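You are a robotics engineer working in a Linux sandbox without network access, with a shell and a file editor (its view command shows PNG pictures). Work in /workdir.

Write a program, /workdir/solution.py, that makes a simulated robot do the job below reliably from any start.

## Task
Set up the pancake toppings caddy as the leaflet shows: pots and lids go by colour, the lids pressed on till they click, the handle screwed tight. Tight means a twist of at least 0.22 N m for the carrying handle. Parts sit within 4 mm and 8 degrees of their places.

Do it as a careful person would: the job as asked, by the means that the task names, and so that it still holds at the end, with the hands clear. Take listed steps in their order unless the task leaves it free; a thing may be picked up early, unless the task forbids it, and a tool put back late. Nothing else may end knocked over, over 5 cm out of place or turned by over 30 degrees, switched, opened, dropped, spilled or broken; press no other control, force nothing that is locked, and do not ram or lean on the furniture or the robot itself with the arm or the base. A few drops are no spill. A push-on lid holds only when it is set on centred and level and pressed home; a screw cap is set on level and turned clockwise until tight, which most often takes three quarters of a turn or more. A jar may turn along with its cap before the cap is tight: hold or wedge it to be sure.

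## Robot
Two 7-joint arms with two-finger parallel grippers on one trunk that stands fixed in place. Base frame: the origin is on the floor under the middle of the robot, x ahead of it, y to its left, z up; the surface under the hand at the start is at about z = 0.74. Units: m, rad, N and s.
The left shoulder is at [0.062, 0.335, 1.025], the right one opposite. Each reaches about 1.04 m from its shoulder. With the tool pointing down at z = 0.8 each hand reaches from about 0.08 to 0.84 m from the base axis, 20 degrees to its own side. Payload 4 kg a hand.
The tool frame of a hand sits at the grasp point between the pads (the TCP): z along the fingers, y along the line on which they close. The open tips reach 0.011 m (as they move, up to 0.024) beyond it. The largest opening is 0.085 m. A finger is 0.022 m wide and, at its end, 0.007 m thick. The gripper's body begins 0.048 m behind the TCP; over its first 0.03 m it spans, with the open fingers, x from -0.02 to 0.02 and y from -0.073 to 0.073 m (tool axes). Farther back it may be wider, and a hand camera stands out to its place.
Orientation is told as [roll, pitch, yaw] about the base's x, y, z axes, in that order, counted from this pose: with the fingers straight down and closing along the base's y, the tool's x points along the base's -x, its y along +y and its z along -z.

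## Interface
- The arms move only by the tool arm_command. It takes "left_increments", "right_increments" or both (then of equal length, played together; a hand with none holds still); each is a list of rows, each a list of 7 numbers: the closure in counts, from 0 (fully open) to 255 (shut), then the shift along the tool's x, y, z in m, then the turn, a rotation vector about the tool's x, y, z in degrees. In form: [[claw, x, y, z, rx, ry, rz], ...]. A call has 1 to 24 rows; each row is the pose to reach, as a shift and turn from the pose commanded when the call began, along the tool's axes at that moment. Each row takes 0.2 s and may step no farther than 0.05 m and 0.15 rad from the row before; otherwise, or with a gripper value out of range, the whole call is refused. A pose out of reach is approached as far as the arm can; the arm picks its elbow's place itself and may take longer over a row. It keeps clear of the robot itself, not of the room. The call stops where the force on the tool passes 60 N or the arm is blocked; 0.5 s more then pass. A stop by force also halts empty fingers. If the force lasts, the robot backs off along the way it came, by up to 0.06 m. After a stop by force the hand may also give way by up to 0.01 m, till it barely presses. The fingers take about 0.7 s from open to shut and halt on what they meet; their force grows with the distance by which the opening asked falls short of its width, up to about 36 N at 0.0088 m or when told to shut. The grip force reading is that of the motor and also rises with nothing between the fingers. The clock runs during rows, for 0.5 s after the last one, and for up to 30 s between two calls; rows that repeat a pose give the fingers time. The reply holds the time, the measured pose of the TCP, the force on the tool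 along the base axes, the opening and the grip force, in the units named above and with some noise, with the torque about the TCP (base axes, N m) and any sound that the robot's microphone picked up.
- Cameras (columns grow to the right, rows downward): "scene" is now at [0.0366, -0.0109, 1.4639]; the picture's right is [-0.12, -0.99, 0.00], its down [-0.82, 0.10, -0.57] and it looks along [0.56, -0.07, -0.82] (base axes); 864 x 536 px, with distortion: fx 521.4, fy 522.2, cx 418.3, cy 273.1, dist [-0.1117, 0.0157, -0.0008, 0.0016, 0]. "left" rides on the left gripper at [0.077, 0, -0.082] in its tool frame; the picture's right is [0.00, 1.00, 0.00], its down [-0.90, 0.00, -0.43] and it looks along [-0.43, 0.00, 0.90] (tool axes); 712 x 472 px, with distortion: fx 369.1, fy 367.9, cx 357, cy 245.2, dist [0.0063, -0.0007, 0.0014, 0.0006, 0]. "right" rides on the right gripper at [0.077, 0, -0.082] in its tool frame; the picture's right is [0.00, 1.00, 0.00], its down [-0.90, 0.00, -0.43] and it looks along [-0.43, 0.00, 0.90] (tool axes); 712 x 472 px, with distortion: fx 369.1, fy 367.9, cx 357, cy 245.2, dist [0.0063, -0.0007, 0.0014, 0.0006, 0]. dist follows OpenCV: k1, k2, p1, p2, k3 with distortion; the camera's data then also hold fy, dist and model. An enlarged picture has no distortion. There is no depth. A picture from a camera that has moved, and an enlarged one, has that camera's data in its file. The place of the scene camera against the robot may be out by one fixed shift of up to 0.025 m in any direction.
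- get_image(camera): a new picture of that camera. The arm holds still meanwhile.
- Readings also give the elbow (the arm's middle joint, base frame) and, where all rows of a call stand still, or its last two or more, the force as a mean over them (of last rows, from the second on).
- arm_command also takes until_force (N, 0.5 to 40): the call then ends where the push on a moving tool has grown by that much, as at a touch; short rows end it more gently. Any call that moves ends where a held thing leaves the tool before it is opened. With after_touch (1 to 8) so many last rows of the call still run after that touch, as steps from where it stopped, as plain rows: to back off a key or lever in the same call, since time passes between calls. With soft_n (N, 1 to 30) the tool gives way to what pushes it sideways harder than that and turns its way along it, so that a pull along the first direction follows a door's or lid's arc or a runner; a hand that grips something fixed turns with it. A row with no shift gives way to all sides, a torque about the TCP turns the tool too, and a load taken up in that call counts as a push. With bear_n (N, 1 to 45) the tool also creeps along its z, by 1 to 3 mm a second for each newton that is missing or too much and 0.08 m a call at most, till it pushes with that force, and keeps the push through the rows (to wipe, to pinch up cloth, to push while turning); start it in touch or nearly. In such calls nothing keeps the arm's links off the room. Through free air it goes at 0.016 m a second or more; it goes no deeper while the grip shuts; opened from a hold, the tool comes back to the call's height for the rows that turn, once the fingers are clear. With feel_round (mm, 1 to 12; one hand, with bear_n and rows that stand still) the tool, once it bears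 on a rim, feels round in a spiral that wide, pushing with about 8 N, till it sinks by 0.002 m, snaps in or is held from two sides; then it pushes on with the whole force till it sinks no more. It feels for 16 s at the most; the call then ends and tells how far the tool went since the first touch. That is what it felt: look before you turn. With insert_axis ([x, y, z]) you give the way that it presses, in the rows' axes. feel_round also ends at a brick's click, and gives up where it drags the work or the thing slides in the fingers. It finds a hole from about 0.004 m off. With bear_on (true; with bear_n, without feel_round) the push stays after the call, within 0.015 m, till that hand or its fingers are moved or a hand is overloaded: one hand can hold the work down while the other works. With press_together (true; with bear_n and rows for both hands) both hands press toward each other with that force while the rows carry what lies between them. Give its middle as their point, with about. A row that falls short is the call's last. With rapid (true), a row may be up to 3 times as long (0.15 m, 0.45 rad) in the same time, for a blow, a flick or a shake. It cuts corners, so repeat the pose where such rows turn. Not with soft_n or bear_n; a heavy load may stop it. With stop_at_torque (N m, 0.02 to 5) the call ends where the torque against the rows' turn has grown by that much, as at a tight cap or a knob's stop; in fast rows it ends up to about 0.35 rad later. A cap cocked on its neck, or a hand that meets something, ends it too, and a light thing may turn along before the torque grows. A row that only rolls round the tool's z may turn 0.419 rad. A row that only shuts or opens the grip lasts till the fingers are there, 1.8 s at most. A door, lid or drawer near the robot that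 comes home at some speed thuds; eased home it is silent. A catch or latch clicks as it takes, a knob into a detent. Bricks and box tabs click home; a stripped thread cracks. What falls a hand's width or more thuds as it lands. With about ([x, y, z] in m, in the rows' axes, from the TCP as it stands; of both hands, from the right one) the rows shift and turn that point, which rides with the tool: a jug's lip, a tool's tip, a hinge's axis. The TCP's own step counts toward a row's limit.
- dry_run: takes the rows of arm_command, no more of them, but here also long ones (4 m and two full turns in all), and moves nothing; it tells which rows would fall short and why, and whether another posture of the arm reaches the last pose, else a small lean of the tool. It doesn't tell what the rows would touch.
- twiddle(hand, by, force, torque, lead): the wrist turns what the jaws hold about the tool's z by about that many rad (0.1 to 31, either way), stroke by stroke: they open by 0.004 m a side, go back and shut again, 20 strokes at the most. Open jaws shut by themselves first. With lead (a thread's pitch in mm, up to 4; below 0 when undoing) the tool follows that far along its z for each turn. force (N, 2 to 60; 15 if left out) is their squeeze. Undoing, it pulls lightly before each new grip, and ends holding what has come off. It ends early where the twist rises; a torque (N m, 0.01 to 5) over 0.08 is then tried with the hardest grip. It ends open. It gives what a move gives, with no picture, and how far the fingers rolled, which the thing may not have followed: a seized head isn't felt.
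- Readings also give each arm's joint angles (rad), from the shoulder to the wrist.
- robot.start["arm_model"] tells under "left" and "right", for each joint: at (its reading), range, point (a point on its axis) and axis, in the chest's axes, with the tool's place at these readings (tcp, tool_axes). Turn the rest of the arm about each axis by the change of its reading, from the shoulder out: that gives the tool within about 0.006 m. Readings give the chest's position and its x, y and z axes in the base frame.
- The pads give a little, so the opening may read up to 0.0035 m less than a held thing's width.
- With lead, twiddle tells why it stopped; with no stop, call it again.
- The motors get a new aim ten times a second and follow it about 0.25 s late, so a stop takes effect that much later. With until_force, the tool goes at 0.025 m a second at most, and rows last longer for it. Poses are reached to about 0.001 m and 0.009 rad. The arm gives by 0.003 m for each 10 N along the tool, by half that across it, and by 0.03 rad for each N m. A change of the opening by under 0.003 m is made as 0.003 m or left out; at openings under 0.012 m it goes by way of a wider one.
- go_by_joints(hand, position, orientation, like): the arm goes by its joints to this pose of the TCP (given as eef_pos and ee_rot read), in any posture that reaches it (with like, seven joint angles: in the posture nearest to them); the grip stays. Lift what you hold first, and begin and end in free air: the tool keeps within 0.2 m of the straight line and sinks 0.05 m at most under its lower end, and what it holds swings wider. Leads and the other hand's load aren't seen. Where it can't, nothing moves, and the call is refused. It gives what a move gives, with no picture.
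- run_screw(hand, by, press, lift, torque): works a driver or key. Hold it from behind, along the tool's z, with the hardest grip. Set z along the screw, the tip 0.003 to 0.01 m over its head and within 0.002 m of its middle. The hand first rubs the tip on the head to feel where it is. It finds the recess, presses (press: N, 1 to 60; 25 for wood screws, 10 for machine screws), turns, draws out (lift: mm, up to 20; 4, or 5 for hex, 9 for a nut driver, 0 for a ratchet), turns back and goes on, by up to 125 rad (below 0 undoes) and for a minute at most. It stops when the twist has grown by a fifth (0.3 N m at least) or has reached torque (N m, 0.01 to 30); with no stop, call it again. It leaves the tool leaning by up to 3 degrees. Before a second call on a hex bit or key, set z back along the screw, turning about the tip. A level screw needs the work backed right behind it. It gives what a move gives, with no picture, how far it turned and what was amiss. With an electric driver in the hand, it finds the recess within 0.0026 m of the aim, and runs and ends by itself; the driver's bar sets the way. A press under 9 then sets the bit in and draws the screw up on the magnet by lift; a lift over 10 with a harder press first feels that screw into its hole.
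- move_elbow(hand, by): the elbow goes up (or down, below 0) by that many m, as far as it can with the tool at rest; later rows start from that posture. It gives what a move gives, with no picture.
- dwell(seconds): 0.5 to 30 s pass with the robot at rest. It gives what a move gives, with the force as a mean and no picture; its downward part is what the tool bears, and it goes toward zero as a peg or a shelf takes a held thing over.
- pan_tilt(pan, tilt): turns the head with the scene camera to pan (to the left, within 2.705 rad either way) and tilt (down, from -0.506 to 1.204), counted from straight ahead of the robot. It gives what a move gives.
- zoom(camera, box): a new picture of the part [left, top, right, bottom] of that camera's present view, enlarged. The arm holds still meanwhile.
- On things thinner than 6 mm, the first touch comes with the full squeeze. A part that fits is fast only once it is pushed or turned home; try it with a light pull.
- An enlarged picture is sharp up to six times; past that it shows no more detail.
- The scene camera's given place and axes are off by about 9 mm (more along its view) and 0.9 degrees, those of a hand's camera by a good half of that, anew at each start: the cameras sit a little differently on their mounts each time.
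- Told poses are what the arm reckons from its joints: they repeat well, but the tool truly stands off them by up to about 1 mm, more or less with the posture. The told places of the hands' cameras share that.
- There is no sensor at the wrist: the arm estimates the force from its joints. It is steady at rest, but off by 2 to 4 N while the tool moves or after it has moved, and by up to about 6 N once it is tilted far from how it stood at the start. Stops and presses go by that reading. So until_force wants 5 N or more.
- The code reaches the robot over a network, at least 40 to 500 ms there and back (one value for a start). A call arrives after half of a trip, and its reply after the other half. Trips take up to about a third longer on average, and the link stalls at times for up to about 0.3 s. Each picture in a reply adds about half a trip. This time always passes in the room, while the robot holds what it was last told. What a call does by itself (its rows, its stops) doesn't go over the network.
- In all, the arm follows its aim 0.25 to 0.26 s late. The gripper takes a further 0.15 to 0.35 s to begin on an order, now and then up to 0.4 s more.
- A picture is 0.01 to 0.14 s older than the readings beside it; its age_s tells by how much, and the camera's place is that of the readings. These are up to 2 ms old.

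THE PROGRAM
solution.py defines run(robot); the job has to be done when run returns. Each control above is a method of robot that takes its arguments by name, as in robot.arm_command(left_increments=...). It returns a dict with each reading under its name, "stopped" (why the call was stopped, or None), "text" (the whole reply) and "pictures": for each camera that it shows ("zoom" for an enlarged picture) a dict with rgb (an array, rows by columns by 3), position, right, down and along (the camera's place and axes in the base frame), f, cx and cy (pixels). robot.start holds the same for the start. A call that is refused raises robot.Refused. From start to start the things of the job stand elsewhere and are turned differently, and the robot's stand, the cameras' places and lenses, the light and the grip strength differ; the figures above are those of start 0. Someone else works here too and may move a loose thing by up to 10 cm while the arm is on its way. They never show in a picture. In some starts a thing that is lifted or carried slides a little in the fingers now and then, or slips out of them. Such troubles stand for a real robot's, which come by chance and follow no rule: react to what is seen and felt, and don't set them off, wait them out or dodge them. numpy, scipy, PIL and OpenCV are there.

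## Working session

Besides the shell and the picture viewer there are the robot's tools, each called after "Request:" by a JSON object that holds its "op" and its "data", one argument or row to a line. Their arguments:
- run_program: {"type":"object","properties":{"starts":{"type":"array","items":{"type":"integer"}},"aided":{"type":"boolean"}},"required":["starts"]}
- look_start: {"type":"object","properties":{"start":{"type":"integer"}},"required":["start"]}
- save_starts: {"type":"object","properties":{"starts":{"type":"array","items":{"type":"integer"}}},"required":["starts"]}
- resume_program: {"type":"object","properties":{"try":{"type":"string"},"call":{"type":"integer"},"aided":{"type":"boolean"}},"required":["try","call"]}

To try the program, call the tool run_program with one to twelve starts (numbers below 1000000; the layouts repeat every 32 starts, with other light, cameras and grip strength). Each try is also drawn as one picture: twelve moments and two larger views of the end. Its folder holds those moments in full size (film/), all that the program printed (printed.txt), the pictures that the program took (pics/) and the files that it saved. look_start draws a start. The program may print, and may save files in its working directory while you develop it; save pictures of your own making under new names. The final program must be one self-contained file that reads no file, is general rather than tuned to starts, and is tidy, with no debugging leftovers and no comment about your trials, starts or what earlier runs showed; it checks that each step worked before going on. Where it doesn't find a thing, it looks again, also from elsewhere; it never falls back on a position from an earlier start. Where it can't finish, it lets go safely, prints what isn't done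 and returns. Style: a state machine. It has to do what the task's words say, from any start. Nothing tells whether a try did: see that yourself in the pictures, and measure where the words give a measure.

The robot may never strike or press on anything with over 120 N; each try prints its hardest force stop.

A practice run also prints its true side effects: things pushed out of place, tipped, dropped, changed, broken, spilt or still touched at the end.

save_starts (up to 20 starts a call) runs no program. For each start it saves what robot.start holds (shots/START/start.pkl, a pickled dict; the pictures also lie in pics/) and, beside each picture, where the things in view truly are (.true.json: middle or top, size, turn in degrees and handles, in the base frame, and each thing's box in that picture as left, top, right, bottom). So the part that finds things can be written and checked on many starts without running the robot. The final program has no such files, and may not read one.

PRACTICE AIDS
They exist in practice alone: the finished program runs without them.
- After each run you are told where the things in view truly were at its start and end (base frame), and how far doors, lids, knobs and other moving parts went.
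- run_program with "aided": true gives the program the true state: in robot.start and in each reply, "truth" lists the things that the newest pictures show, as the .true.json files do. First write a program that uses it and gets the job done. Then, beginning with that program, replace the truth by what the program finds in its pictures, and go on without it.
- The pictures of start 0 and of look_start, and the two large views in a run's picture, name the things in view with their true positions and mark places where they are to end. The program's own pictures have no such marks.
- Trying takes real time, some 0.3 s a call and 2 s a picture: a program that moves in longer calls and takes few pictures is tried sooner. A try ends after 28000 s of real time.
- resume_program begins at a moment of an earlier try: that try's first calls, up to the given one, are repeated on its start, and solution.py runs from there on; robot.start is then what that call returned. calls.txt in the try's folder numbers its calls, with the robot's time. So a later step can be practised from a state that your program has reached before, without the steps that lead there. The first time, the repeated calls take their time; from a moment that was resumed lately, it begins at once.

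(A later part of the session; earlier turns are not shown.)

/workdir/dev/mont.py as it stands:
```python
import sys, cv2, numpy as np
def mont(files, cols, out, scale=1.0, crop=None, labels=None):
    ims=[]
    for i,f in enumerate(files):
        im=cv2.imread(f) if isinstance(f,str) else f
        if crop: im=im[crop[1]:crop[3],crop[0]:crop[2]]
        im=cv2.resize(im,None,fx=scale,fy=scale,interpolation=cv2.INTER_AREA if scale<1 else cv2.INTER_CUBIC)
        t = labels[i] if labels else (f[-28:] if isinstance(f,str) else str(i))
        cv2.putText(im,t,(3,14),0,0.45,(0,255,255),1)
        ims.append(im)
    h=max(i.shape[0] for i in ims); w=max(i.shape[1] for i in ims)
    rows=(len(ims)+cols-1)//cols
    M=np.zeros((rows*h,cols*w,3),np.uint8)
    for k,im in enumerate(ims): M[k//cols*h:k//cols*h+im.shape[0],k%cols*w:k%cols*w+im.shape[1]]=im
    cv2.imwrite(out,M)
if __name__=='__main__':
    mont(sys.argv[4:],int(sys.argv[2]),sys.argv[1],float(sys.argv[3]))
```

```bash
cd /workdir && ls -la . src dev runs && wc -l src/*.py dev/*.py
```

```text
.:
total 68
drwxr-xr-x  8 agent agent  4096 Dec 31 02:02 .
drwxr-xr-x 22 root  root   4096 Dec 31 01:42 ..
drwxr-xr-x  2 agent agent  4096 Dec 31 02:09 dev
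drwxr-xr-x  2 agent agent  4096 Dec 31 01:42 pics
drwxr-xr-x 24 agent agent  4096 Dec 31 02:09 runs
drwxr-xr-x 18 agent agent  4096 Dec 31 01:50 shots
-rw-r--r--  1 agent agent 30319 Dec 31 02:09 solution.py
drwxr-xr-x  2 agent agent  4096 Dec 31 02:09 src
drwxr-xr-x  3 agent agent  4096 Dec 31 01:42 start0

dev:
total 56
drwxr-xr-x 2 agent agent 4096 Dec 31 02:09 .
drwxr-xr-x 8 agent agent 4096 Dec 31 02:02 ..
-rw-r--r-- 1 agent agent 2242 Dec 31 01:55 base.py
-rwxr-xr-x 1 agent agent  173 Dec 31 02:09 build.sh
-rw-r--r-- 1 agent agent 1335 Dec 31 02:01 colors.py
-rw-r--r-- 1 agent agent 5315 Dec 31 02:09 exp1.py
-rw-r--r-- 1 agent agent 3275 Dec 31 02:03 lib.py
-rw-r--r-- 1 agent agent  874 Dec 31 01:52 mont.py
-rw-r--r-- 1 agent agent  914 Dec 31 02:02 t1.py
-rw-r--r-- 1 agent agent 1217 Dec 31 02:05 t2.py
-rw-r--r-- 1 agent agent  583 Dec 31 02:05 t3.py
-rw-r--r-- 1 agent agent 1977 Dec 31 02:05 t4.py
-rw-r--r-- 1 agent agent 1400 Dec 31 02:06 t5.py

runs:
total 96
drwxr-xr-x 24 agent agent 4096 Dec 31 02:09 .
drwxr-xr-x  8 agent agent 4096 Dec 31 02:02 ..
drwxr-xr-x  3 agent agent 4096 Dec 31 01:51 002_start1
drwxr-xr-x  4 agent agent 4096 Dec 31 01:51 003_start0
drwxr-xr-x  4 agent agent 4096 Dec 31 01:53 004_start0
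drwxr-xr-x  4 agent agent 4096 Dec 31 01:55 005_start1
drwxr-xr-x  4 agent agent 4096 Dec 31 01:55 005_start2
drwxr-xr-x  4 agent agent 4096 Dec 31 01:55 005_start3
drwxr-xr-x  4 agent agent 4096 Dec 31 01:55 005_start4
drwxr-xr-x  4 agent agent 4096 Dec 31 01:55 005_start5
drwxr-xr-x  4 agent agent 4096 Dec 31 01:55 005_start6
drwxr-xr-x  4 agent agent 4096 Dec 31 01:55 005_start7
drwxr-xr-x  4 agent agent 4096 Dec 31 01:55 005_start8
drwxr-xr-x  4 agent agent 4096 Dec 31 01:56 006_start0
drwxr-xr-x  4 agent agent 4096 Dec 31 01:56 006_start10
drwxr-xr-x  4 agent agent 4096 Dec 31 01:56 006_start11
drwxr-xr-x  4 agent agent 4096 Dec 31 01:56 006_start12
drwxr-xr-x  4 agent agent 4096 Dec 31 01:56 006_start13
drwxr-xr-x  4 agent agent 4096 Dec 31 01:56 006_start14
drwxr-xr-x  4 agent agent 4096 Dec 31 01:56 006_start15
drwxr-xr-x  4 agent agent 4096 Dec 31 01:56 006_start9
drwxr-xr-x  4 agent agent 4096 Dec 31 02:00 007_start0
drwxr-xr-x  4 agent agent 4096 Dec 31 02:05 008_start2
drwxr-xr-x  4 agent agent 4096 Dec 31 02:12 009_start6

src:
total 44
drwxr-xr-x 2 agent agent  4096 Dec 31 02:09 .
drwxr-xr-x 8 agent agent  4096 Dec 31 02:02 ..
-rw-r--r-- 1 agent agent   183 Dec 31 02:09 00_head.py
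-rw-r--r-- 1 agent agent  2519 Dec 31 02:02 10_geometry.py
-rw-r--r-- 1 agent agent  6165 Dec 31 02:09 20_models.py
-rw-r--r-- 1 agent agent 11897 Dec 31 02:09 30_vision.py
-rw-r--r-- 1 agent agent  4240 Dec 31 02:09 40_arm.py
    9 src/00_head.py
   91 src/10_geometry.py
  116 src/20_models.py
  237 src/30_vision.py
  111 src/40_arm.py
   37 dev/base.py
   27 dev/colors.py
   73 dev/exp1.py
   52 dev/lib.py
   17 dev/mont.py
   16 dev/t1.py
   18 dev/t2.py
   11 dev/t3.py
   24 dev/t4.py
   16 dev/t5.py
  855 total
```

```bash
cd /workdir && cat src/00_head.py src/10_geometry.py src/20_models.py
```

```text
import functools
import itertools
from collections import namedtuple

import cv2
import numpy as np
from scipy.spatial import ConvexHull
from scipy.spatial.transform import Rotation

# --------------------------------------------------------------------------------------
# Geometry: a pose is a 4 x 4 matrix, a body is a cloud of points.
# --------------------------------------------------------------------------------------

UP = np.array([0.0, 0.0, 1.0])
FINGERS_DOWN = np.diag([-1.0, 1.0, -1.0])


def pose(position=(0, 0, 0), rotation=None):
    result = np.eye(4)
    result[:3, 3] = position
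    if rotation is not None:
        result[:3, :3] = rotation
    return result


def shift(x=0.0, y=0.0, z=0.0):
    return pose((x, y, z))


def turn(axis, angle):
    return pose(rotation=Rotation.from_euler(axis, angle).as_matrix())


def level(position, yaw=0.0):
    return pose(position) @ turn("z", yaw)


def from_step(step):
    return pose(step[:3], Rotation.from_rotvec(step[3:]).as_matrix())


def to_step(transform):
    return np.r_[transform[:3, 3], Rotation.from_matrix(transform[:3, :3]).as_rotvec()]


def inverse(transform):
    back = transform[:3, :3].T
    return pose(-back @ transform[:3, 3], back)


def moved(transform, points):
    return np.asarray(points, float) @ transform[:3, :3].T + transform[:3, 3]


def place_of(transform):
    return transform[:3, 3]


def yaw_of(transform):
    return np.arctan2(transform[1, 0], transform[0, 0])


def tilt_of(transform):
    return np.arccos(np.clip(transform[2, 2], -1, 1))


def wrapped(angle, period=2 * np.pi):
    return (angle + period / 2) % period - period / 2


def length(vector):
    return float(np.linalg.norm(vector))


def apart(first, second):
    return length(place_of(first) - place_of(second))


def disc(radius, z, x=0.0, y=0.0, count=60):
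    angles = np.linspace(0, 2 * np.pi, count, endpoint=False)
    return np.c_[x + radius * np.cos(angles), y + radius * np.sin(angles), np.full(count, z)]


def lathe(profile, x=0.0, y=0.0):
    """A body of revolution from (radius, height) pairs."""
    return np.vstack([disc(radius, z, x, y) for radius, z in profile])


def block(low, high):
    return np.array(list(itertools.product(*zip(low, high))), float)


def rounded_block(half_x, half_y, bottom, top, radius):
    directions = np.array([(np.cos(a) * np.cos(b), np.sin(a) * np.cos(b), np.sin(b))
                           for a in np.radians(np.arange(7.5, 360, 15))
                           for b in np.radians(np.arange(-82.5, 90, 15))])
    core = np.array([half_x, half_y, (top - bottom) / 2]) - radius
    return np.sign(directions) * core + radius * directions + (0, 0, (top + bottom) / 2)


# --------------------------------------------------------------------------------------
# Models (metres). Each has its origin in the middle of its foot, with z up.
# --------------------------------------------------------------------------------------

# A convex body whose outline shows in `colour`; it `hides` the outlines that fall within it.
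Outline = namedtuple("Outline", "points colour hides", defaults=(True,))


class Solid:
    """A convex body for clearance checks."""

    def __init__(self, points):
        hull = ConvexHull(points)
        self.points = points[hull.vertices]
        self.triangles = points[hull.simplices]
        self.planes = np.unique(hull.equations.round(4), axis=0)
        self.low, self.high = points.min(0), points.max(0)

    def distance(self, points, horizon):
        near = points[np.all((points > self.low - horizon) & (points < self.high + horizon), axis=1)]
        if not len(near):
            return horizon
        return min((near @ self.planes[:, :3].T + self.planes[:, 3]).max(1).min(), horizon)

    def skin(self, spacing):
        """Points spread over the surface."""
        clouds = [self.points]
        for a, b, c in self.triangles:
            count = int(max(length(a - b), length(b - c), length(c - a)) / spacing * 1.5) + 1
            i, j = np.tril_indices(count + 1)
            clouds.append(a + np.outer(count - i, b - a) / count + np.outer(j, c - a) / count)
        cloud = np.vstack(clouds)
        return cloud[np.unique(np.round(cloud / spacing), axis=0, return_index=True)[1]]


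class Model:
    """`period` is the turn after which the thing looks the same, 0 for a round one."""

    def __init__(self, outlines, period, bodies=None):
        self.outlines, self.period = outlines, period
        self.colour = outlines[0].colour
        self.solids = [Solid(body) for body in bodies or [o.points for o in outlines if o.hides]]
        self.points = np.vstack([solid.points for solid in self.solids])
        self.middle = (self.points.min(0) + self.points.max(0)) / 2
        self.radius = np.linalg.norm(self.points - self.middle, axis=1).max()

    def skin(self):
        return np.vstack([solid.skin(0.008) for solid in self.solids])


CORNERS = {"red": (1, -1), "green": (-1, -1), "yellow": (1, 1), "blue": (-1, 1)}
HOLES = {colour: (0.050 * x, 0.039 * y) for colour, (x, y) in CORNERS.items()}
SOCKETS = [(0.095 * x, 0.039 * y) for x, y in CORNERS.values()]
RACK_HOLES = (0.075, 0.025, -0.025, -0.075)

COOLER = Model(
    [Outline(rounded_block(0.115, 0.086, 0, 0.052, 0.005), "marble")], np.pi,
    [block((x, -0.086, 0), (x + 0.010, 0.086, 0.052)) for x in (-0.115, 0.105)]
    + [block((-0.115, y, 0), (0.115, y + 0.010, 0.052)) for y in (-0.086, 0.076)]
    + [block((-0.115, -0.086, 0), (0.115, 0.086, 0.010)),
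       lathe([(0.011, 0), (0.011, 0.052)]), lathe([(0.004, 0.052), (0.004, 0.086)])])
ICE_PACK = Model([Outline(rounded_block(0.027, 0.065, 0, 0.017, 0.003), "ice")], np.pi)
DECK_PLATE = block((-0.115, -0.086, 0.005), (0.115, 0.086, 0.013))
DECK_STUBS = [lathe([(0.014, 0.013), (0.014, 0.029)])] + [
    lathe([(0.0105, 0.013), (0.0105, 0.025)], x, y) for x, y in SOCKETS]
DECK = Model(
    [Outline(DECK_PLATE, "wood", False)]
    + [Outline(disc(0.0325, 0.013, x, y), colour, False) for colour, (x, y) in HOLES.items()]
    + [Outline(stub, None) for stub in DECK_STUBS], 2 * np.pi,
    [DECK_PLATE, block((-0.104, -0.075, 0), (0.104, 0.075, 0.005))] + DECK_STUBS)
HANDLE = Model([Outline(lathe(profile), "black") for profile in (
    [(0.008, 0.041), (0.018, 0.047), (0.018, 0.061), (0.0172, 0.0632), (0.015, 0.064)],
    [(0.008, 0.024), (0.008, 0.041)],
    [(0.011, 0), (0.011, 0.016), (0.008, 0.024)])], 0)
POTS = {colour: Model([Outline(lathe([(0.026, 0.002), (0.026, 0.0515)]), colour)], 0) for colour in CORNERS}
LIDS = {colour: Model([Outline(lathe([(0.030, 0), (0.030, 0.008), (0.0285, 0.010)]), colour),
                       Outline(lathe([(0.010, 0.010), (0.010, 0.020), (0.008, 0.024)]), colour)], 0)
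        for colour in CORNERS}
SPOON = Model([Outline(lathe([(0.0055, 0), (0.0055, 0.080)]), "black"),
               Outline(lathe([(0.003, 0.080), (0.012, 0.097), (0.012, 0.113), (0.005, 0.123)]) * (1, 0.35, 1),
                       None)], 2 * np.pi)
RACK = Model([Outline(block((-0.097, -0.024, 0), (0.100, 0.024, 0.030)), "wood"),
              Outline(block((0.100, -0.024, 0), (0.150, 0.024, 0.008)), "wood"),
              Outline(lathe([(0.0035, 0.008), (0.0035, 0.020)], 0.128), None)], 2 * np.pi)

FULL_OPENING = 0.085
HAND_CAMERA = np.array([0.077, 0.0, -0.082])
WRIST = np.array([0.0, 0.0, -0.309])


def finger_reach(opening):
    """How far the finger tips stand beyond the tool point; they swing on a link."""
    return np.sqrt(0.0575 ** 2 - (opening / 2 - 0.0055) ** 2) - 0.033


@functools.cache
def hand_model(opening_mm):
    """The gripper and the wrist in the tool frame: (convex bodies, points over their surface)."""
    half, tip = opening_mm / 2000, finger_reach(opening_mm / 1000)
    linkage = [(0.0135, half, tip - 0.038), (0.0135, half + 0.014, tip - 0.036), (0.0135, half + 0.032, tip - 0.044),
               (0.0135, 0.064 + 0.2 * half, -0.062 - 0.65 * half), (0.0195, 0.006, -0.085),
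               (0.0195, half + 0.002, tip - 0.058)]
    finger = [block((-0.011, half, tip - 0.038), (0.011, half + 0.0075, tip)),
              block((-0.009, half + 0.0075, tip - 0.038), (0.009, half + 0.0135, tip - 0.006)),
              np.array([(side * x, y, z) for x, y, z in linkage for side in (-1, 1)])]
    fingers = finger + [body * (1, -1, 1) for body in finger]
    rest = [block((-0.016, -0.022, -0.095), (0.016, 0.022, -0.047)),
            lathe([(0.038, -0.092), (0.040, -0.160), (0.047, -0.200), (0.047, -0.360)]),
            block((-0.056, -0.022, -0.123), (-0.030, 0.022, -0.078)),
            block((0.060, -0.016, -0.120), (0.098, 0.016, -0.079)),
            block((0.035, -0.047, -0.182), (0.079, 0.047, -0.124))]
    skin = [Solid(body).skin(0.005) for body in fingers] + [Solid(body).skin(0.011) for body in rest]
    return fingers + rest, np.vstack(skin)
```

```bash
cd /workdir && cat src/30_vision.py src/40_arm.py
```

```text
# --------------------------------------------------------------------------------------
# Vision: outlines of the models are matched to colour edges in the pictures.
# --------------------------------------------------------------------------------------

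# Colours as multiples of the table's colour, and the least saturation at which they count.
COLOURS = {
    "red": ((0.95, 0.27, 0.23), 0.35), "green": ((0.32, 0.66, 0.29), 0.30),
    "yellow": ((1.20, 0.93, 0.16), 0.66), "blue": ((0.25, 0.48, 0.97), 0.35),
    "ice": ((0.44, 0.97, 1.27), 0.35), "wood": ((1.05, 0.77, 0.48), 0.28),
}
HUE_TOLERANCE = {"red": 0.40, "green": 0.40, "yellow": 0.25, "blue": 0.25, "ice": 0.22, "wood": 0.22}

Trace = namedtuple("Trace", "points normals pixels found")


def ramp(value, low, high):
    return np.clip((value - low) / (high - low), 0, 1)


def tint(rgb, colour):
    """Each pixel's saturation toward the colour, and how well its hue agrees (0 to 1)."""
    wanted = np.float32(COLOURS[colour][0]) - np.mean(COLOURS[colour][0], dtype=np.float32)
    brightness = rgb.mean(-1)
    chroma = rgb - brightness[..., None]
    along = chroma @ wanted / length(wanted)
    hue_error = np.arccos(np.clip(along / (np.linalg.norm(chroma, axis=-1) + 1e-6), -1, 1))
    return along / (brightness + 0.02), ramp(hue_error / HUE_TOLERANCE[colour], 1.3, 0.7)


def blueness(rgb):
    return (rgb[..., 2] - rgb[..., 0]) / (rgb[..., 2] + rgb[..., 0] + 0.05)


def likeness(rgb, colour):
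    """How much each pixel looks like the colour, from 0 to 1."""
    if colour == "black":
        return ramp(rgb.max(-1), 0.50, 0.34)
    saturation, hue = tint(rgb, colour)
    return hue * ramp(saturation / COLOURS[colour][1], 0.8, 1.2)


class Camera:
    """What is learnt about one camera: the error of its mount and its colour cast."""

    def __init__(self, first_picture):
        self.mount_error = np.eye(4)
        pixels = first_picture["rgb"].reshape(-1, 3).astype(np.float32)
        self.white = np.median(pixels[pixels.sum(1) > np.median(pixels.sum(1))], axis=0)


class View:
    """One picture, with the bodies (base frame) that stand in the way of the view."""

    def __init__(self, picture, camera, screens=()):
        self.camera = camera
        axes = np.c_[picture["right"], picture["down"], picture["along"]]
        self.told = pose(picture["position"], Rotation.from_matrix(axes).as_matrix())
        self.focal = np.array([picture["f"], picture.get("fy", picture["f"])])
        self.centre = np.array([picture["cx"], picture["cy"]])
        self.distortion = np.array(picture.get("dist", np.zeros(5)), float)
        self.rgb = picture["rgb"].astype(np.float32) / camera.white
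        self.size = np.array(self.rgb.shape[1::-1])
        self.screens = list(screens)

    @property
    def frame(self):
        return self.told @ self.camera.mount_error

    def scale(self, where):
        """Pixels to the metre at a pose."""
        return self.focal[0] / max(apart(self.frame, where), 0.03)

    def project(self, points):
        local = moved(inverse(self.frame), points)
        depth = np.maximum(local[..., 2], 0.005)
        x, y = local[..., 0] / depth, local[..., 1] / depth
        k1, k2, p1, p2, k3 = self.distortion
        r2 = np.minimum(x * x + y * y, 2.0)
        radial = 1 + r2 * (k1 + r2 * (k2 + r2 * k3))
        near = x * x + y * y < 2.0
        return np.stack([x * radial + near * (2 * p1 * x * y + p2 * (r2 + 2 * x * x)),
                         y * radial + near * (p1 * (r2 + 2 * y * y) + 2 * p2 * x * y)],
                        -1) * self.focal + self.centre

    def on_plane(self, pixels, z):
        """Where the rays through the pixels meet the level plane at height z."""
        matrix = np.array([[self.focal[0], 0, self.centre[0]], [0, self.focal[1], self.centre[1]], [0, 0, 1]])
        flat = cv2.undistortPoints(np.array(pixels, float).reshape(-1, 1, 2), matrix, self.distortion)[:, 0]
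        rays = np.c_[flat, np.ones(len(flat))] @ self.frame[:3, :3].T
        eye = place_of(self.frame)
        return eye + rays * ((z - eye[2]) / np.minimum(rays[:, 2:], -1e-3))

    def sample(self, pixels):
        pixels = np.clip(pixels, -9, 2000).astype(np.float32)
        return cv2.remap(self.rgb, pixels[..., 0], pixels[..., 1], cv2.INTER_LINEAR)

    def shows(self, pixels, margin=2):
        return np.all((pixels > margin) & (pixels < self.size - 1 - margin), axis=-1)

    def hull(self, points):
        """The convex outline of a body: its corners in the picture and their indices."""
        pixels = self.project(points)
        order = cv2.convexHull(pixels.astype(np.float32), returnPoints=False)[:, 0]
        return pixels[order], order


def outward_normals(corners):
    sides = np.roll(corners, -1, 0) - corners
    lengths = np.linalg.norm(sides, axis=1) + 1e-9
    return np.c_[sides[:, 1], -sides[:, 0]] / lengths[:, None], lengths


def covered(corners, pixels, margin):
    normals, _ = outward_normals(corners)
    return (pixels @ normals.T - np.sum(corners * normals, 1)).max(1) < margin


def visible_edges(view, outlines, where):
    """Evenly spaced points on each outline: (colour, model points, pixels, outward normals)."""
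    eye = place_of(view.frame)
    hulls = [view.hull(moved(where, outline.points)) for outline in outlines]
    screens = [(view.hull(body)[0], np.linalg.norm(body - eye, axis=1).min()) for body in view.screens]
    for index, (outline, (corners, order)) in enumerate(zip(outlines, hulls)):
        if outline.colour is None or len(order) < 3:
            continue
        normals, lengths = outward_normals(corners)
        ends = np.cumsum(lengths)
        along = (np.arange(count := int(np.clip(ends[-1] / 4, 24, 200))) + 0.5) * ends[-1] / count
        side = np.searchsorted(ends, along)
        share = (1 - (ends[side] - along) / lengths[side])[:, None]
        points = outline.points[order[side]] * (1 - share) + outline.points[np.roll(order, -1)[side]] * share
        pixels = view.project(moved(where, points))
        keep = view.shows(pixels, 4)
        for other, (other_corners, _) in enumerate(hulls):
            if other != index and outlines[other].hides:
                keep &= ~covered(other_corners, pixels, 1.0)
        distance = np.linalg.norm(moved(where, points) - eye, axis=1)
        for screen_corners, nearest in screens:
            keep &= ~(covered(screen_corners, pixels, 4.0) & (distance > nearest))
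        if keep.any():
            yield outline.colour, points[keep], pixels[keep], normals[side][keep]


def edge_merit(rgb, colour):
    """Along profiles sampled every half pixel: edge strength, and how much it looks like the body's edge."""
    inside, outside = np.s_[:, 2:-10], np.s_[:, 10:-2]
    change = rgb[:, 2:] - rgb[:, :-2]
    if colour == "marble":
        summed = np.cumsum(blueness(rgb), axis=1)
        merit = ramp((2 * summed[:, 6:-6] - summed[:, :-12] - summed[:, 12:]) / 6, 0, 0.02)
    elif colour == "black":
        brightness = rgb.mean(-1)
        merit = ramp(brightness[inside], 0.60, 0.40) * ramp(brightness[outside] / (brightness[inside] + 0.02), 1.2, 2.0)
    else:
        change -= change.mean(-1, keepdims=True)
        saturation, hue = tint(rgb, colour)
        merit = hue[inside] * ramp((saturation[inside] - saturation[outside]) / COLOURS[colour][1], 0.1, 0.6)
    return np.linalg.norm(change, axis=-1), merit


def trace(view, outlines, where, reach):
    """Searches across the model's outlines, `reach` metres each way, for the real edges."""
    span = int(np.clip(reach * view.scale(where), 2, 40)) + 3
    offsets = np.arange(-2 * span, 2 * span + 1) / 2
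    parts = [(np.zeros((0, 3)), np.zeros((0, 2)), np.zeros((0, 2)), np.zeros(0, bool))]
    for colour, points, pixels, normals in visible_edges(view, outlines, where):
        across = pixels[:, None] + offsets[:, None] * normals[:, None]
        tangents = normals[:, None, ::-1] * (1, -1)
        sideways = range(-7, 8) if colour == "marble" else range(-1, 2)
        strength, merit = edge_merit(np.mean([view.sample(across + k * tangents) for k in sideways], axis=0), colour)
        before, here, after = strength[:, 4:-6], strength[:, 5:-5], strength[:, 6:-4]
        merit = merit * ((here >= before) & (here > after)) * here / (here + 0.04) * view.shows(across[:, 6:-6], 4)
        best = np.arange(len(points)), np.argmax(merit * (1 - 0.5 * (offsets[6:-6] / span) ** 2), axis=1)
        bend = np.minimum(before[best] - 2 * here[best] + after[best], -1e-6)
        offset = offsets[6:-6][best[1]] + 0.25 * (before[best] - after[best]) / bend
        parts.append((points, normals, pixels + offset[:, None] * normals, merit[best] > 0.12))
    return Trace(*(np.concatenate(column) for column in zip(*parts)))


def misses(view, edges, where):
    """By how many pixels the traced edges lie outside the model's outline."""
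    return np.sum((edges.pixels - view.project(moved(where, edges.points))) * edges.normals, 1)


class Fit:
    """A model's pose under adjustment; `freedom` is how far it may be out along and about its own axes."""

    def __init__(self, outlines, where, freedom):
        self.outlines, self.guess, self.where = outlines, where, where
        self.freedom = np.maximum(freedom, 1e-6)
        self.traces = []
        self.support = 0.0
        self.matched = 0

    def refine(self, views, reaches):
        """Moves the model till its outlines lie on the edges; `support` is the share that then does."""
        for reach in reaches:
            self.traces = [(view, trace(view, self.outlines, self.where, reach)) for view in views]
            adjust([self], reach)
        matches = [edges.found & (np.abs(misses(view, edges, self.where)) < max(1.2, 0.0007 * view.scale(self.where)))
                   for view, edges in self.traces]
        self.matched = sum(int(match.sum()) for match in matches)
        self.support = self.matched / max(sum(len(match) for match in matches), 12)
        return self


def adjust(fits, reach, camera=None, camera_freedom=np.ones(6)):
    """Robust least squares over the fits' traced edges, for their poses and optionally a camera's mount."""
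    spread = np.concatenate([fit.freedom for fit in fits] + [camera_freedom])
    first_mount = camera.mount_error if camera else None
    widths = np.geomspace(reach, 0.0004, 8) if camera else reach * np.array([1.0, 0.5, 0.3, 0.3])
    for width in widths:
        strayed = [to_step(inverse(fit.guess) @ fit.where) for fit in fits]
        strayed.append(to_step(inverse(first_mount) @ camera.mount_error) if camera else np.zeros(6))
        matrix, pull = np.diag(spread ** -2.0), -np.concatenate(strayed) / spread ** 2
        for i, fit in enumerate(fits):
            for view, edges in fit.traces:
                to_camera = inverse(view.frame) @ fit.where
                local = moved(to_camera, edges.points)
                slope = edges.normals * view.focal / local[:, 2:]
                slope = np.c_[slope, -np.sum(slope * local[:, :2], 1) / local[:, 2]]
                own = slope @ to_camera[:3, :3]
                jacobian = np.zeros((len(local), len(spread)))
                jacobian[:, 6 * i:6 * i + 6] = np.c_[own, np.cross(edges.points, own)]
                if view.camera is camera:
                    jacobian[:, -6:] = -np.c_[slope, np.cross(local, slope)]
                error = misses(view, edges, fit.where)
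                weight = 0.3 * edges.found / (1 + (error / max(width * view.scale(fit.where), 0.8)) ** 2) ** 2
                matrix += jacobian.T @ (jacobian * weight[:, None])
                pull += jacobian.T @ (error * weight)
        steps = np.linalg.solve(matrix, pull).reshape(-1, 6)
        for fit, step in zip(fits, steps):
            fit.where = fit.where @ from_step(step)
        if camera:
            camera.mount_error = camera.mount_error @ from_step(steps[-1])


# --------------------------------------------------------------------------------------
# The arms.
# --------------------------------------------------------------------------------------

ARM_REACH = 0.722
ROWS_PER_CALL = 24


def tool_pose(position, yaw, pitch=0.0, roll=0.0):
    """Fingers down, then leaned; at yaw 0 the camera is on the robot's side and pitch < 0 points away."""
    return level(position, yaw) @ turn("y", pitch) @ turn("x", roll) @ pose(rotation=FINGERS_DOWN)


def yaw_and_lean(tool):
    """Splits a tool's orientation into a turn about the vertical and a lean (rotation vector) after it."""
    rotation = Rotation.from_matrix(tool[:3, :3] @ FINGERS_DOWN)
    _, _, z, w = rotation.as_quat()
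    yaw = 2 * np.arctan2(z, w)
    return yaw, (Rotation.from_euler("z", -yaw) * rotation).as_rotvec()


def between(start, end, step, angle_step):
    """The poses of a straight move in even steps, without its start."""
    change = to_step(inverse(start) @ end)
    count = int(max(length(change[:3]) / step, length(change[3:]) / angle_step) + 0.999) or 1
    return [start @ from_step(change * i / count) for i in range(1, count + 1)]


class Link:
    """Passes calls to the robot and keeps the newest readings."""

    def __init__(self, robot):
        self.robot = robot
        self.readings = dict(robot.start)

    def call(self, control, **arguments):
        reply = getattr(self.robot, control)(**arguments)
        self.readings.update(reply)
        return reply


class Arm:
    def __init__(self, link, name):
        self.link, self.name = link, name
        self.side = 1 if name == "left" else -1
        self.camera = Camera(link.robot.start["pictures"][name])
        chest = link.readings["chest position"]
        self.shoulder = np.add(chest, link.robot.start["arm_model"][name]["point"][1])
        self.opening = FULL_OPENING
        self.heard = ""

    def reading(self, what):
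        return np.array(self.link.readings[f"{self.name}_{what}"])

    @property
    def tool(self):
        turned = Rotation.from_euler("xyz", self.reading("ee_rot")).as_matrix()
        return pose(self.reading("eef_pos"), turned @ FINGERS_DOWN)

    @property
    def gap(self):
        return float(self.reading("finger_gap"))

    def bodies(self):
        return [moved(self.tool, body) for body in hand_model(round(self.gap * 1000))[0]]

    def stretch(self, tool):
        return length(moved(tool, WRIST) - self.shoulder)

    def rows(self, poses):
        claw = float(np.clip(round(255 * (1 - self.opening / FULL_OPENING)), 0, 255))
        steps = [to_step(inverse(self.tool) @ target) for target in poses]
        return {f"{self.name}_increments": [[claw, *step[:3].tolist(), *np.degrees(step[3:]).tolist()] for step in steps]}

    def command(self, poses, **options):
        """One call; returns why it was stopped, or None."""
        reply = self.link.call("arm_command", **self.rows(poses), **options)
        self.heard += reply["text"]
        return reply["stopped"]

    def follow(self, path, step=0.04, angle_step=0.14, **options):
        """Goes through the poses; returns why it was stopped, or None."""
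        path = list(path)
        while path:
            poses, last = [], self.tool
            while path and len(poses) < ROWS_PER_CALL:
                steps = between(last, path[0], step, angle_step)
                if len(poses) + len(steps) <= ROWS_PER_CALL:
                    last = path.pop(0)
                poses += steps[:ROWS_PER_CALL - len(poses)]
            stopped = self.command(poses, **options)
            if stopped:
                return stopped
            if apart(self.tool, poses[-1]) > 0.015:
                return "the arm fell short"
        return None

    def settle(self, target, tolerance=0.0003):
        """Trims the pose by the readings."""
        for _ in range(4):
            error = to_step(inverse(self.tool) @ target)
            if length(error[:3]) < tolerance and length(error[3:]) < 15 * tolerance:
                return
            if self.follow([target], step=0.01, angle_step=0.05):
                return

    def set_opening(self, opening):
        self.opening = opening
        self.command([self.tool] * 2)
```

```bash
cd /workdir && cat dev/exp1.py dev/lib.py dev/build.sh
```

```text
import pickle
np.set_printoptions(precision=4,suppress=True,linewidth=200)
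def run(robot):
    L=Link(robot); A={h:Arm(L,h) for h in('left','right')}; D=[]
    truth={}
    for t in robot.start['truth']: truth.setdefault(t['name'],[]).append(level(t['centre'][:2]+[t['foot_top_z'][0]],np.radians(t['yaw'])))
    def look(a,tag=''):
        p=L.call('get_image',camera=a.name)['pictures'][a.name]; D.append(dict(tag=tag,pic=p,tool=a.tool,gap=a.gap,hand=a.name,mount=a.camera.mount_error))
        return View(p,a.camera,a.bodies()[:6])
    def go(a,T,**k):
        s=a.follow([T] if isinstance(T,np.ndarray) else T,**k)
        if s: print('  STOP',s)
        return s
    def rep(a,tag): print(tag,'t',L.readings['clock'],a.reading('eef_pos'),'F',a.reading('ft_force'),'gap',a.gap,a.reading('grip_force'),'q7',a.reading('joint angles')[6])
    def aim(X,yaw,pitch,dist):
        T=tool_pose((0,0,0),np.radians(yaw),np.radians(pitch)); T[:3,3]=np.array(X)-moved(T,HAND_CAMERA+dist*np.array([-0.35,0,0.937])); return T
    def calib(a,X,things,vs):
        V=[]
        for v in vs: go(a,aim(X,*v)); V.append(look(a,'cal'))
        fits=[]
        for m,w in things:
            f=Fit(m.outlines,w,np.array([.02,.02,.004,0,0,.1*(m.period>0)]))
            for v in V:
                g=Fit(m.outlines,w,np.array([.02,.02,.003,0,0,.1*(m.period>0)])).refine([v],(.015,.008,.004,.002))
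                if g.support>0.4 and g.matched>20: f.traces+=g.traces
            fits.append(f)
        adjust(fits,0.01,a.camera,np.array([.005]*3+[.01]*3))
        for f in fits: f.traces=[(v,trace(v,f.outlines,f.where,.002)) for v in V]
        adjust(fits,0.002,a.camera,np.array([.005]*3+[.01]*3))
        print('mount',to_step(a.camera.mount_error))
        for f in fits: print('   ',(f.where-f.guess)[:3,3]*1000,len(f.traces))
    l,r=A['left'],A['right']
    for a in A.values():
        go(a,tool_pose((0.33,0.5*a.side,1.1),0))
        L.call('go_by_joints',hand=a.name,position=[0.33,0.5*a.side,1.1],orientation=[0,0,1.57*a.side],like=[-0.5,0.2,0,1.6,0,1.3,1.5] if a.side>0 else [-0.5,0.2,0,1.6,0,1.3,1.5]); print(a.reading('joint angles'),L.readings['clock'])
    L.call('pan_tilt',pan=0.0,tilt=0.95)
    deck=truth['caddy deck'][0]
    calib(l,place_of(deck),[(DECK,deck)],[(100,20,0.2),(180,25,0.22),(240,0,0.22),(140,-15,0.28),(60,-25,0.24),(10,10,0.24)])
    go(l,tool_pose((0.33,0.5,1.1),1.0))
    names={'red':'cranberry','green':'chives','yellow':'apple sauce','blue':'sour cream'}
    th=[(LIDS[c],truth[c+' pot lid'][0]) for c in names]+[(POTS[c],truth[n+' pot'][0]) for c,n in names.items()]
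    calib(r,[0.55,-0.27,0.76],th,[(-100,20,0.24),(-180,25,0.24),(-240,0,0.24),(-140,-15,0.28),(-60,-25,0.24),(-10,10,0.24)])
    def measure(a,m,w,tag,free=(.01,.01,.001,0,0,.1)):
        f=Fit(m.outlines,w,np.array(free)*(1,1,1,1,1,m.period>0)).refine([look(a,tag)],(.006,.003,.0015,.001)); print(tag,to_step(inverse(w)@f.where)*1000,'sup %.2f'%f.support,f.matched); return f.where
    def pick(a,m,w,grip,width,tag,slack=0.012,lift=0.09):
        T=w@grip; a.opening=min(0.085,width+slack)
        go(a,[shift(z=max(0,0.96-a.tool[2,3]))@a.tool,shift(z=0.95-T[2,3])@T,shift(z=0.07)@T]); w=measure(a,m,w,tag); T=w@grip
        go(a,shift(z=0.02)@T); go(a,T,step=0.01,until_force=8); a.settle(T); print('  err',to_step(inverse(T)@a.tool)*1000)
        a.set_opening(max(0,width-0.009)); rep(a,'  gripped'); H=inverse(a.tool)@w
        measure(a,m,w,tag+' gripped',(.003,.003,.003,.05,.05,.05))
        go(a,shift(z=lift)@a.tool,step=0.02); rep(a,'  lifted'); measure(a,m,a.tool@H,tag+' lifted',(.003,.003,.003,.05,.05,.05))
        return H
    def place(a,m,H,seat,entry,width,tag,via=[],release=True):
        T=seat@inverse(H); go(a,via+[shift(z=max(entry+0.02,a.tool[2,3]-T[2,3]))@T,shift(z=entry)@T],step=0.03); a.settle(shift(z=entry)@T); print('  err',to_step(inverse(shift(z=entry)@T)@a.tool)*1000)
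        measure(a,m,a.tool@H,tag+' hover',(.003,.003,.003,.05,.05,.05)); rep(a,'  hover')
        go(a,shift(z=-0.006)@T,step=0.003,until_force=6); rep(a,'  down'); print('  seat err',to_step(inverse(seat)@a.tool@H)*1000)
        if release:
            a.set_opening(width+0.007); rep(a,'  open'); go(a,shift(z=0.08)@a.tool,step=0.02); measure(a,m,seat,tag+' placed',(.003,.003,.003,0,0,.05))
    C=truth['marble cooler'][0]; C=level(place_of(C),wrapped(yaw_of(C),np.pi))
    go(r,aim(place_of(C),-90,10,0.27)); C=measure(r,COOLER,C,'cooler')
    for k,w in enumerate(truth['ice pack']):
        w=level(place_of(w),wrapped(yaw_of(w),np.pi))
        a=l if w[1,3]>0 else r
        if a is l: go(r,tool_pose((0.33,-0.5,1.1),-1.5))
        g=tool_pose((0,0.033*a.side,0.004+finger_reach(0.054)),np.pi/2*a.side)
        H=pick(a,ICE_PACK,w,g,0.054,'pack',lift=0.10); place(a,ICE_PACK,H,C@shift(0.05*(1-2*k),0,0.010),0.02,0.054,'pack')
        go(a,[shift(z=0.1)@a.tool,tool_pose((0.33,0.5*a.side,1.1),1.5*a.side)])
    go(l,aim(place_of(C),90,10,0.27)); C=measure(l,COOLER,C,'cooler')
    deck=level(place_of(deck),yaw_of(deck))
    seat=C@shift(z=0.047)@turn('z',np.pi*(abs(wrapped(yaw_of(deck)-yaw_of(C)))>np.pi/2))
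    H=pick(l,DECK,deck,tool_pose((0,0,0.0155+finger_reach(0.028)),np.pi/2-yaw_of(deck)),0.028,'deck',lift=0.11)
    place(l,DECK,H,seat,0.045,0.028,'deck')
    pickle.dump(D,open('data.pkl','wb'))
import pickle,glob,json,sys,os
sys.path.insert(0,'/workdir/dev')
from mont import mont
for _f in sorted(glob.glob('/workdir/src/*.py')): exec(compile(open(_f).read(),_f,'exec'))
from scipy.optimize import least_squares
np.set_printoptions(precision=4,suppress=True,linewidth=200)
def pic(r): return list(r['pictures'].values())[0]
def bgr(v,g=170): return np.clip(v.rgb*g,0,255).astype(np.uint8)[...,::-1].copy()
def draw(v,items,reach=0.002,k=2,crop=None,g=170):
    im=cv2.resize(bgr(v,g),None,fx=k,fy=k,interpolation=cv2.INTER_CUBIC); allp=[]
    for outlines,where in items:
        t=trace(v,outlines,where,reach); pp=v.project(moved(where,t.points)); allp+=list(pp)
        for a,b,f in zip(pp,t.pixels,t.found):
            if f: cv2.circle(im,tuple(((b+0.5)*k*16-8).astype(int)),16,(0,255,0),-1,cv2.LINE_AA,4)
            cv2.circle(im,tuple(((a+0.5)*k*16-8).astype(int)),12,(255,0,255) if f else (0,0,255),-1,cv2.LINE_AA,4)
    if crop and allp:
        lo=np.maximum(np.min(allp,0)-crop,0)*k; hi=(np.max(allp,0)+crop)*k; im=im[int(lo[1]):int(hi[1]),int(lo[0]):int(hi[0])]
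    return im
def paramfit(make,x0,views,reaches=(0.004,0.002,0.001,0.001)):
    """make(x)->(outlines,where); coordinate fit by distance of found pixels to hulls"""
    x=np.array(x0,float)
    for reach in reaches:
        ol,w=make(x); obs=[]
        for v in views:
            for i,o in enumerate(ol):
                if o.colour is None: continue
                sub=[p if j==i else p._replace(colour=None) for j,p in enumerate(ol)]
                t=trace(v,sub,w,reach); obs.append((v,i,t.pixels[t.found]))
        def res(x):
            ol,w=make(x); out=[]
            for v,i,px in obs:
                if len(px)==0: continue
                c,_=v.hull(moved(w,ol[i].points)); n,_=outward_normals(c)
                out.append((px@n.T-np.sum(c*n,1)).max(1)*apart(v.frame,w)/v.focal[0]*1000)
            return np.concatenate(out+[(x-np.array(x0))*30])
        s=least_squares(res,x,loss='cauchy',f_scale=reach*300,x_scale=0.001,diff_step=None,jac='3-point' if 0 else (lambda x: np.array([(res(x+e)-res(x-e))/2e-4 for e in np.eye(len(x))*1e-4]).T),max_nfev=8); x=s.x
    print('n',len(s.fun),'mad mm',np.median(np.abs(s.fun)))
    return x
def toolpose(r,h): return pose(r[h+'_eef_pos'],Rotation.from_euler('xyz',r[h+'_ee_rot']).as_matrix()@FINGERS_DOWN)
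def rectify(v,where,lo,hi,z,res=0.00025,axes=(0,1,2),grid=0.01,g=170):
    xs=np.arange(lo[0],hi[0],res); ys=np.arange(hi[1],lo[1],-res); X,Y=np.meshgrid(xs,ys)
    P=np.zeros(X.shape+(3,)); P[...,axes[0]]=X; P[...,axes[1]]=Y; P[...,axes[2]]=z
    px=v.project(moved(where,P)).astype(np.float32)
    im=np.clip(cv2.remap(v.rgb,px[...,0],px[...,1],cv2.INTER_CUBIC)*g,0,255).astype(np.uint8)[...,::-1].copy()
    if grid:
        o=im.copy()
        for x in np.arange(np.ceil(lo[0]/grid),hi[0]/grid)*grid:
            u=int(round((x-lo[0])/res)); cv2.line(o,(u,0),(u,len(ys)),(255,255,0),1); cv2.putText(im,f'{x*1000:.0f}',(u+1,len(ys)-3),0,0.35,(0,0,255),1)
        for y in np.arange(np.ceil(lo[1]/grid),hi[1]/grid)*grid:
            u=int(round((hi[1]-y)/res)); cv2.line(o,(0,u),(len(xs),u),(255,255,0),1); cv2.putText(im,f'{y*1000:.0f}',(0,u-1),0,0.35,(0,0,255),1)
        im=cv2.addWeighted(im,0.7,o,0.3,0)
    return im
#!/bin/bash
# build.sh [extra files...]  -> solution.py
cd /workdir; cat src/*.py "$@" > solution.py; python3 -c "import ast;ast.parse(open('/workdir/solution.py').read())"
```

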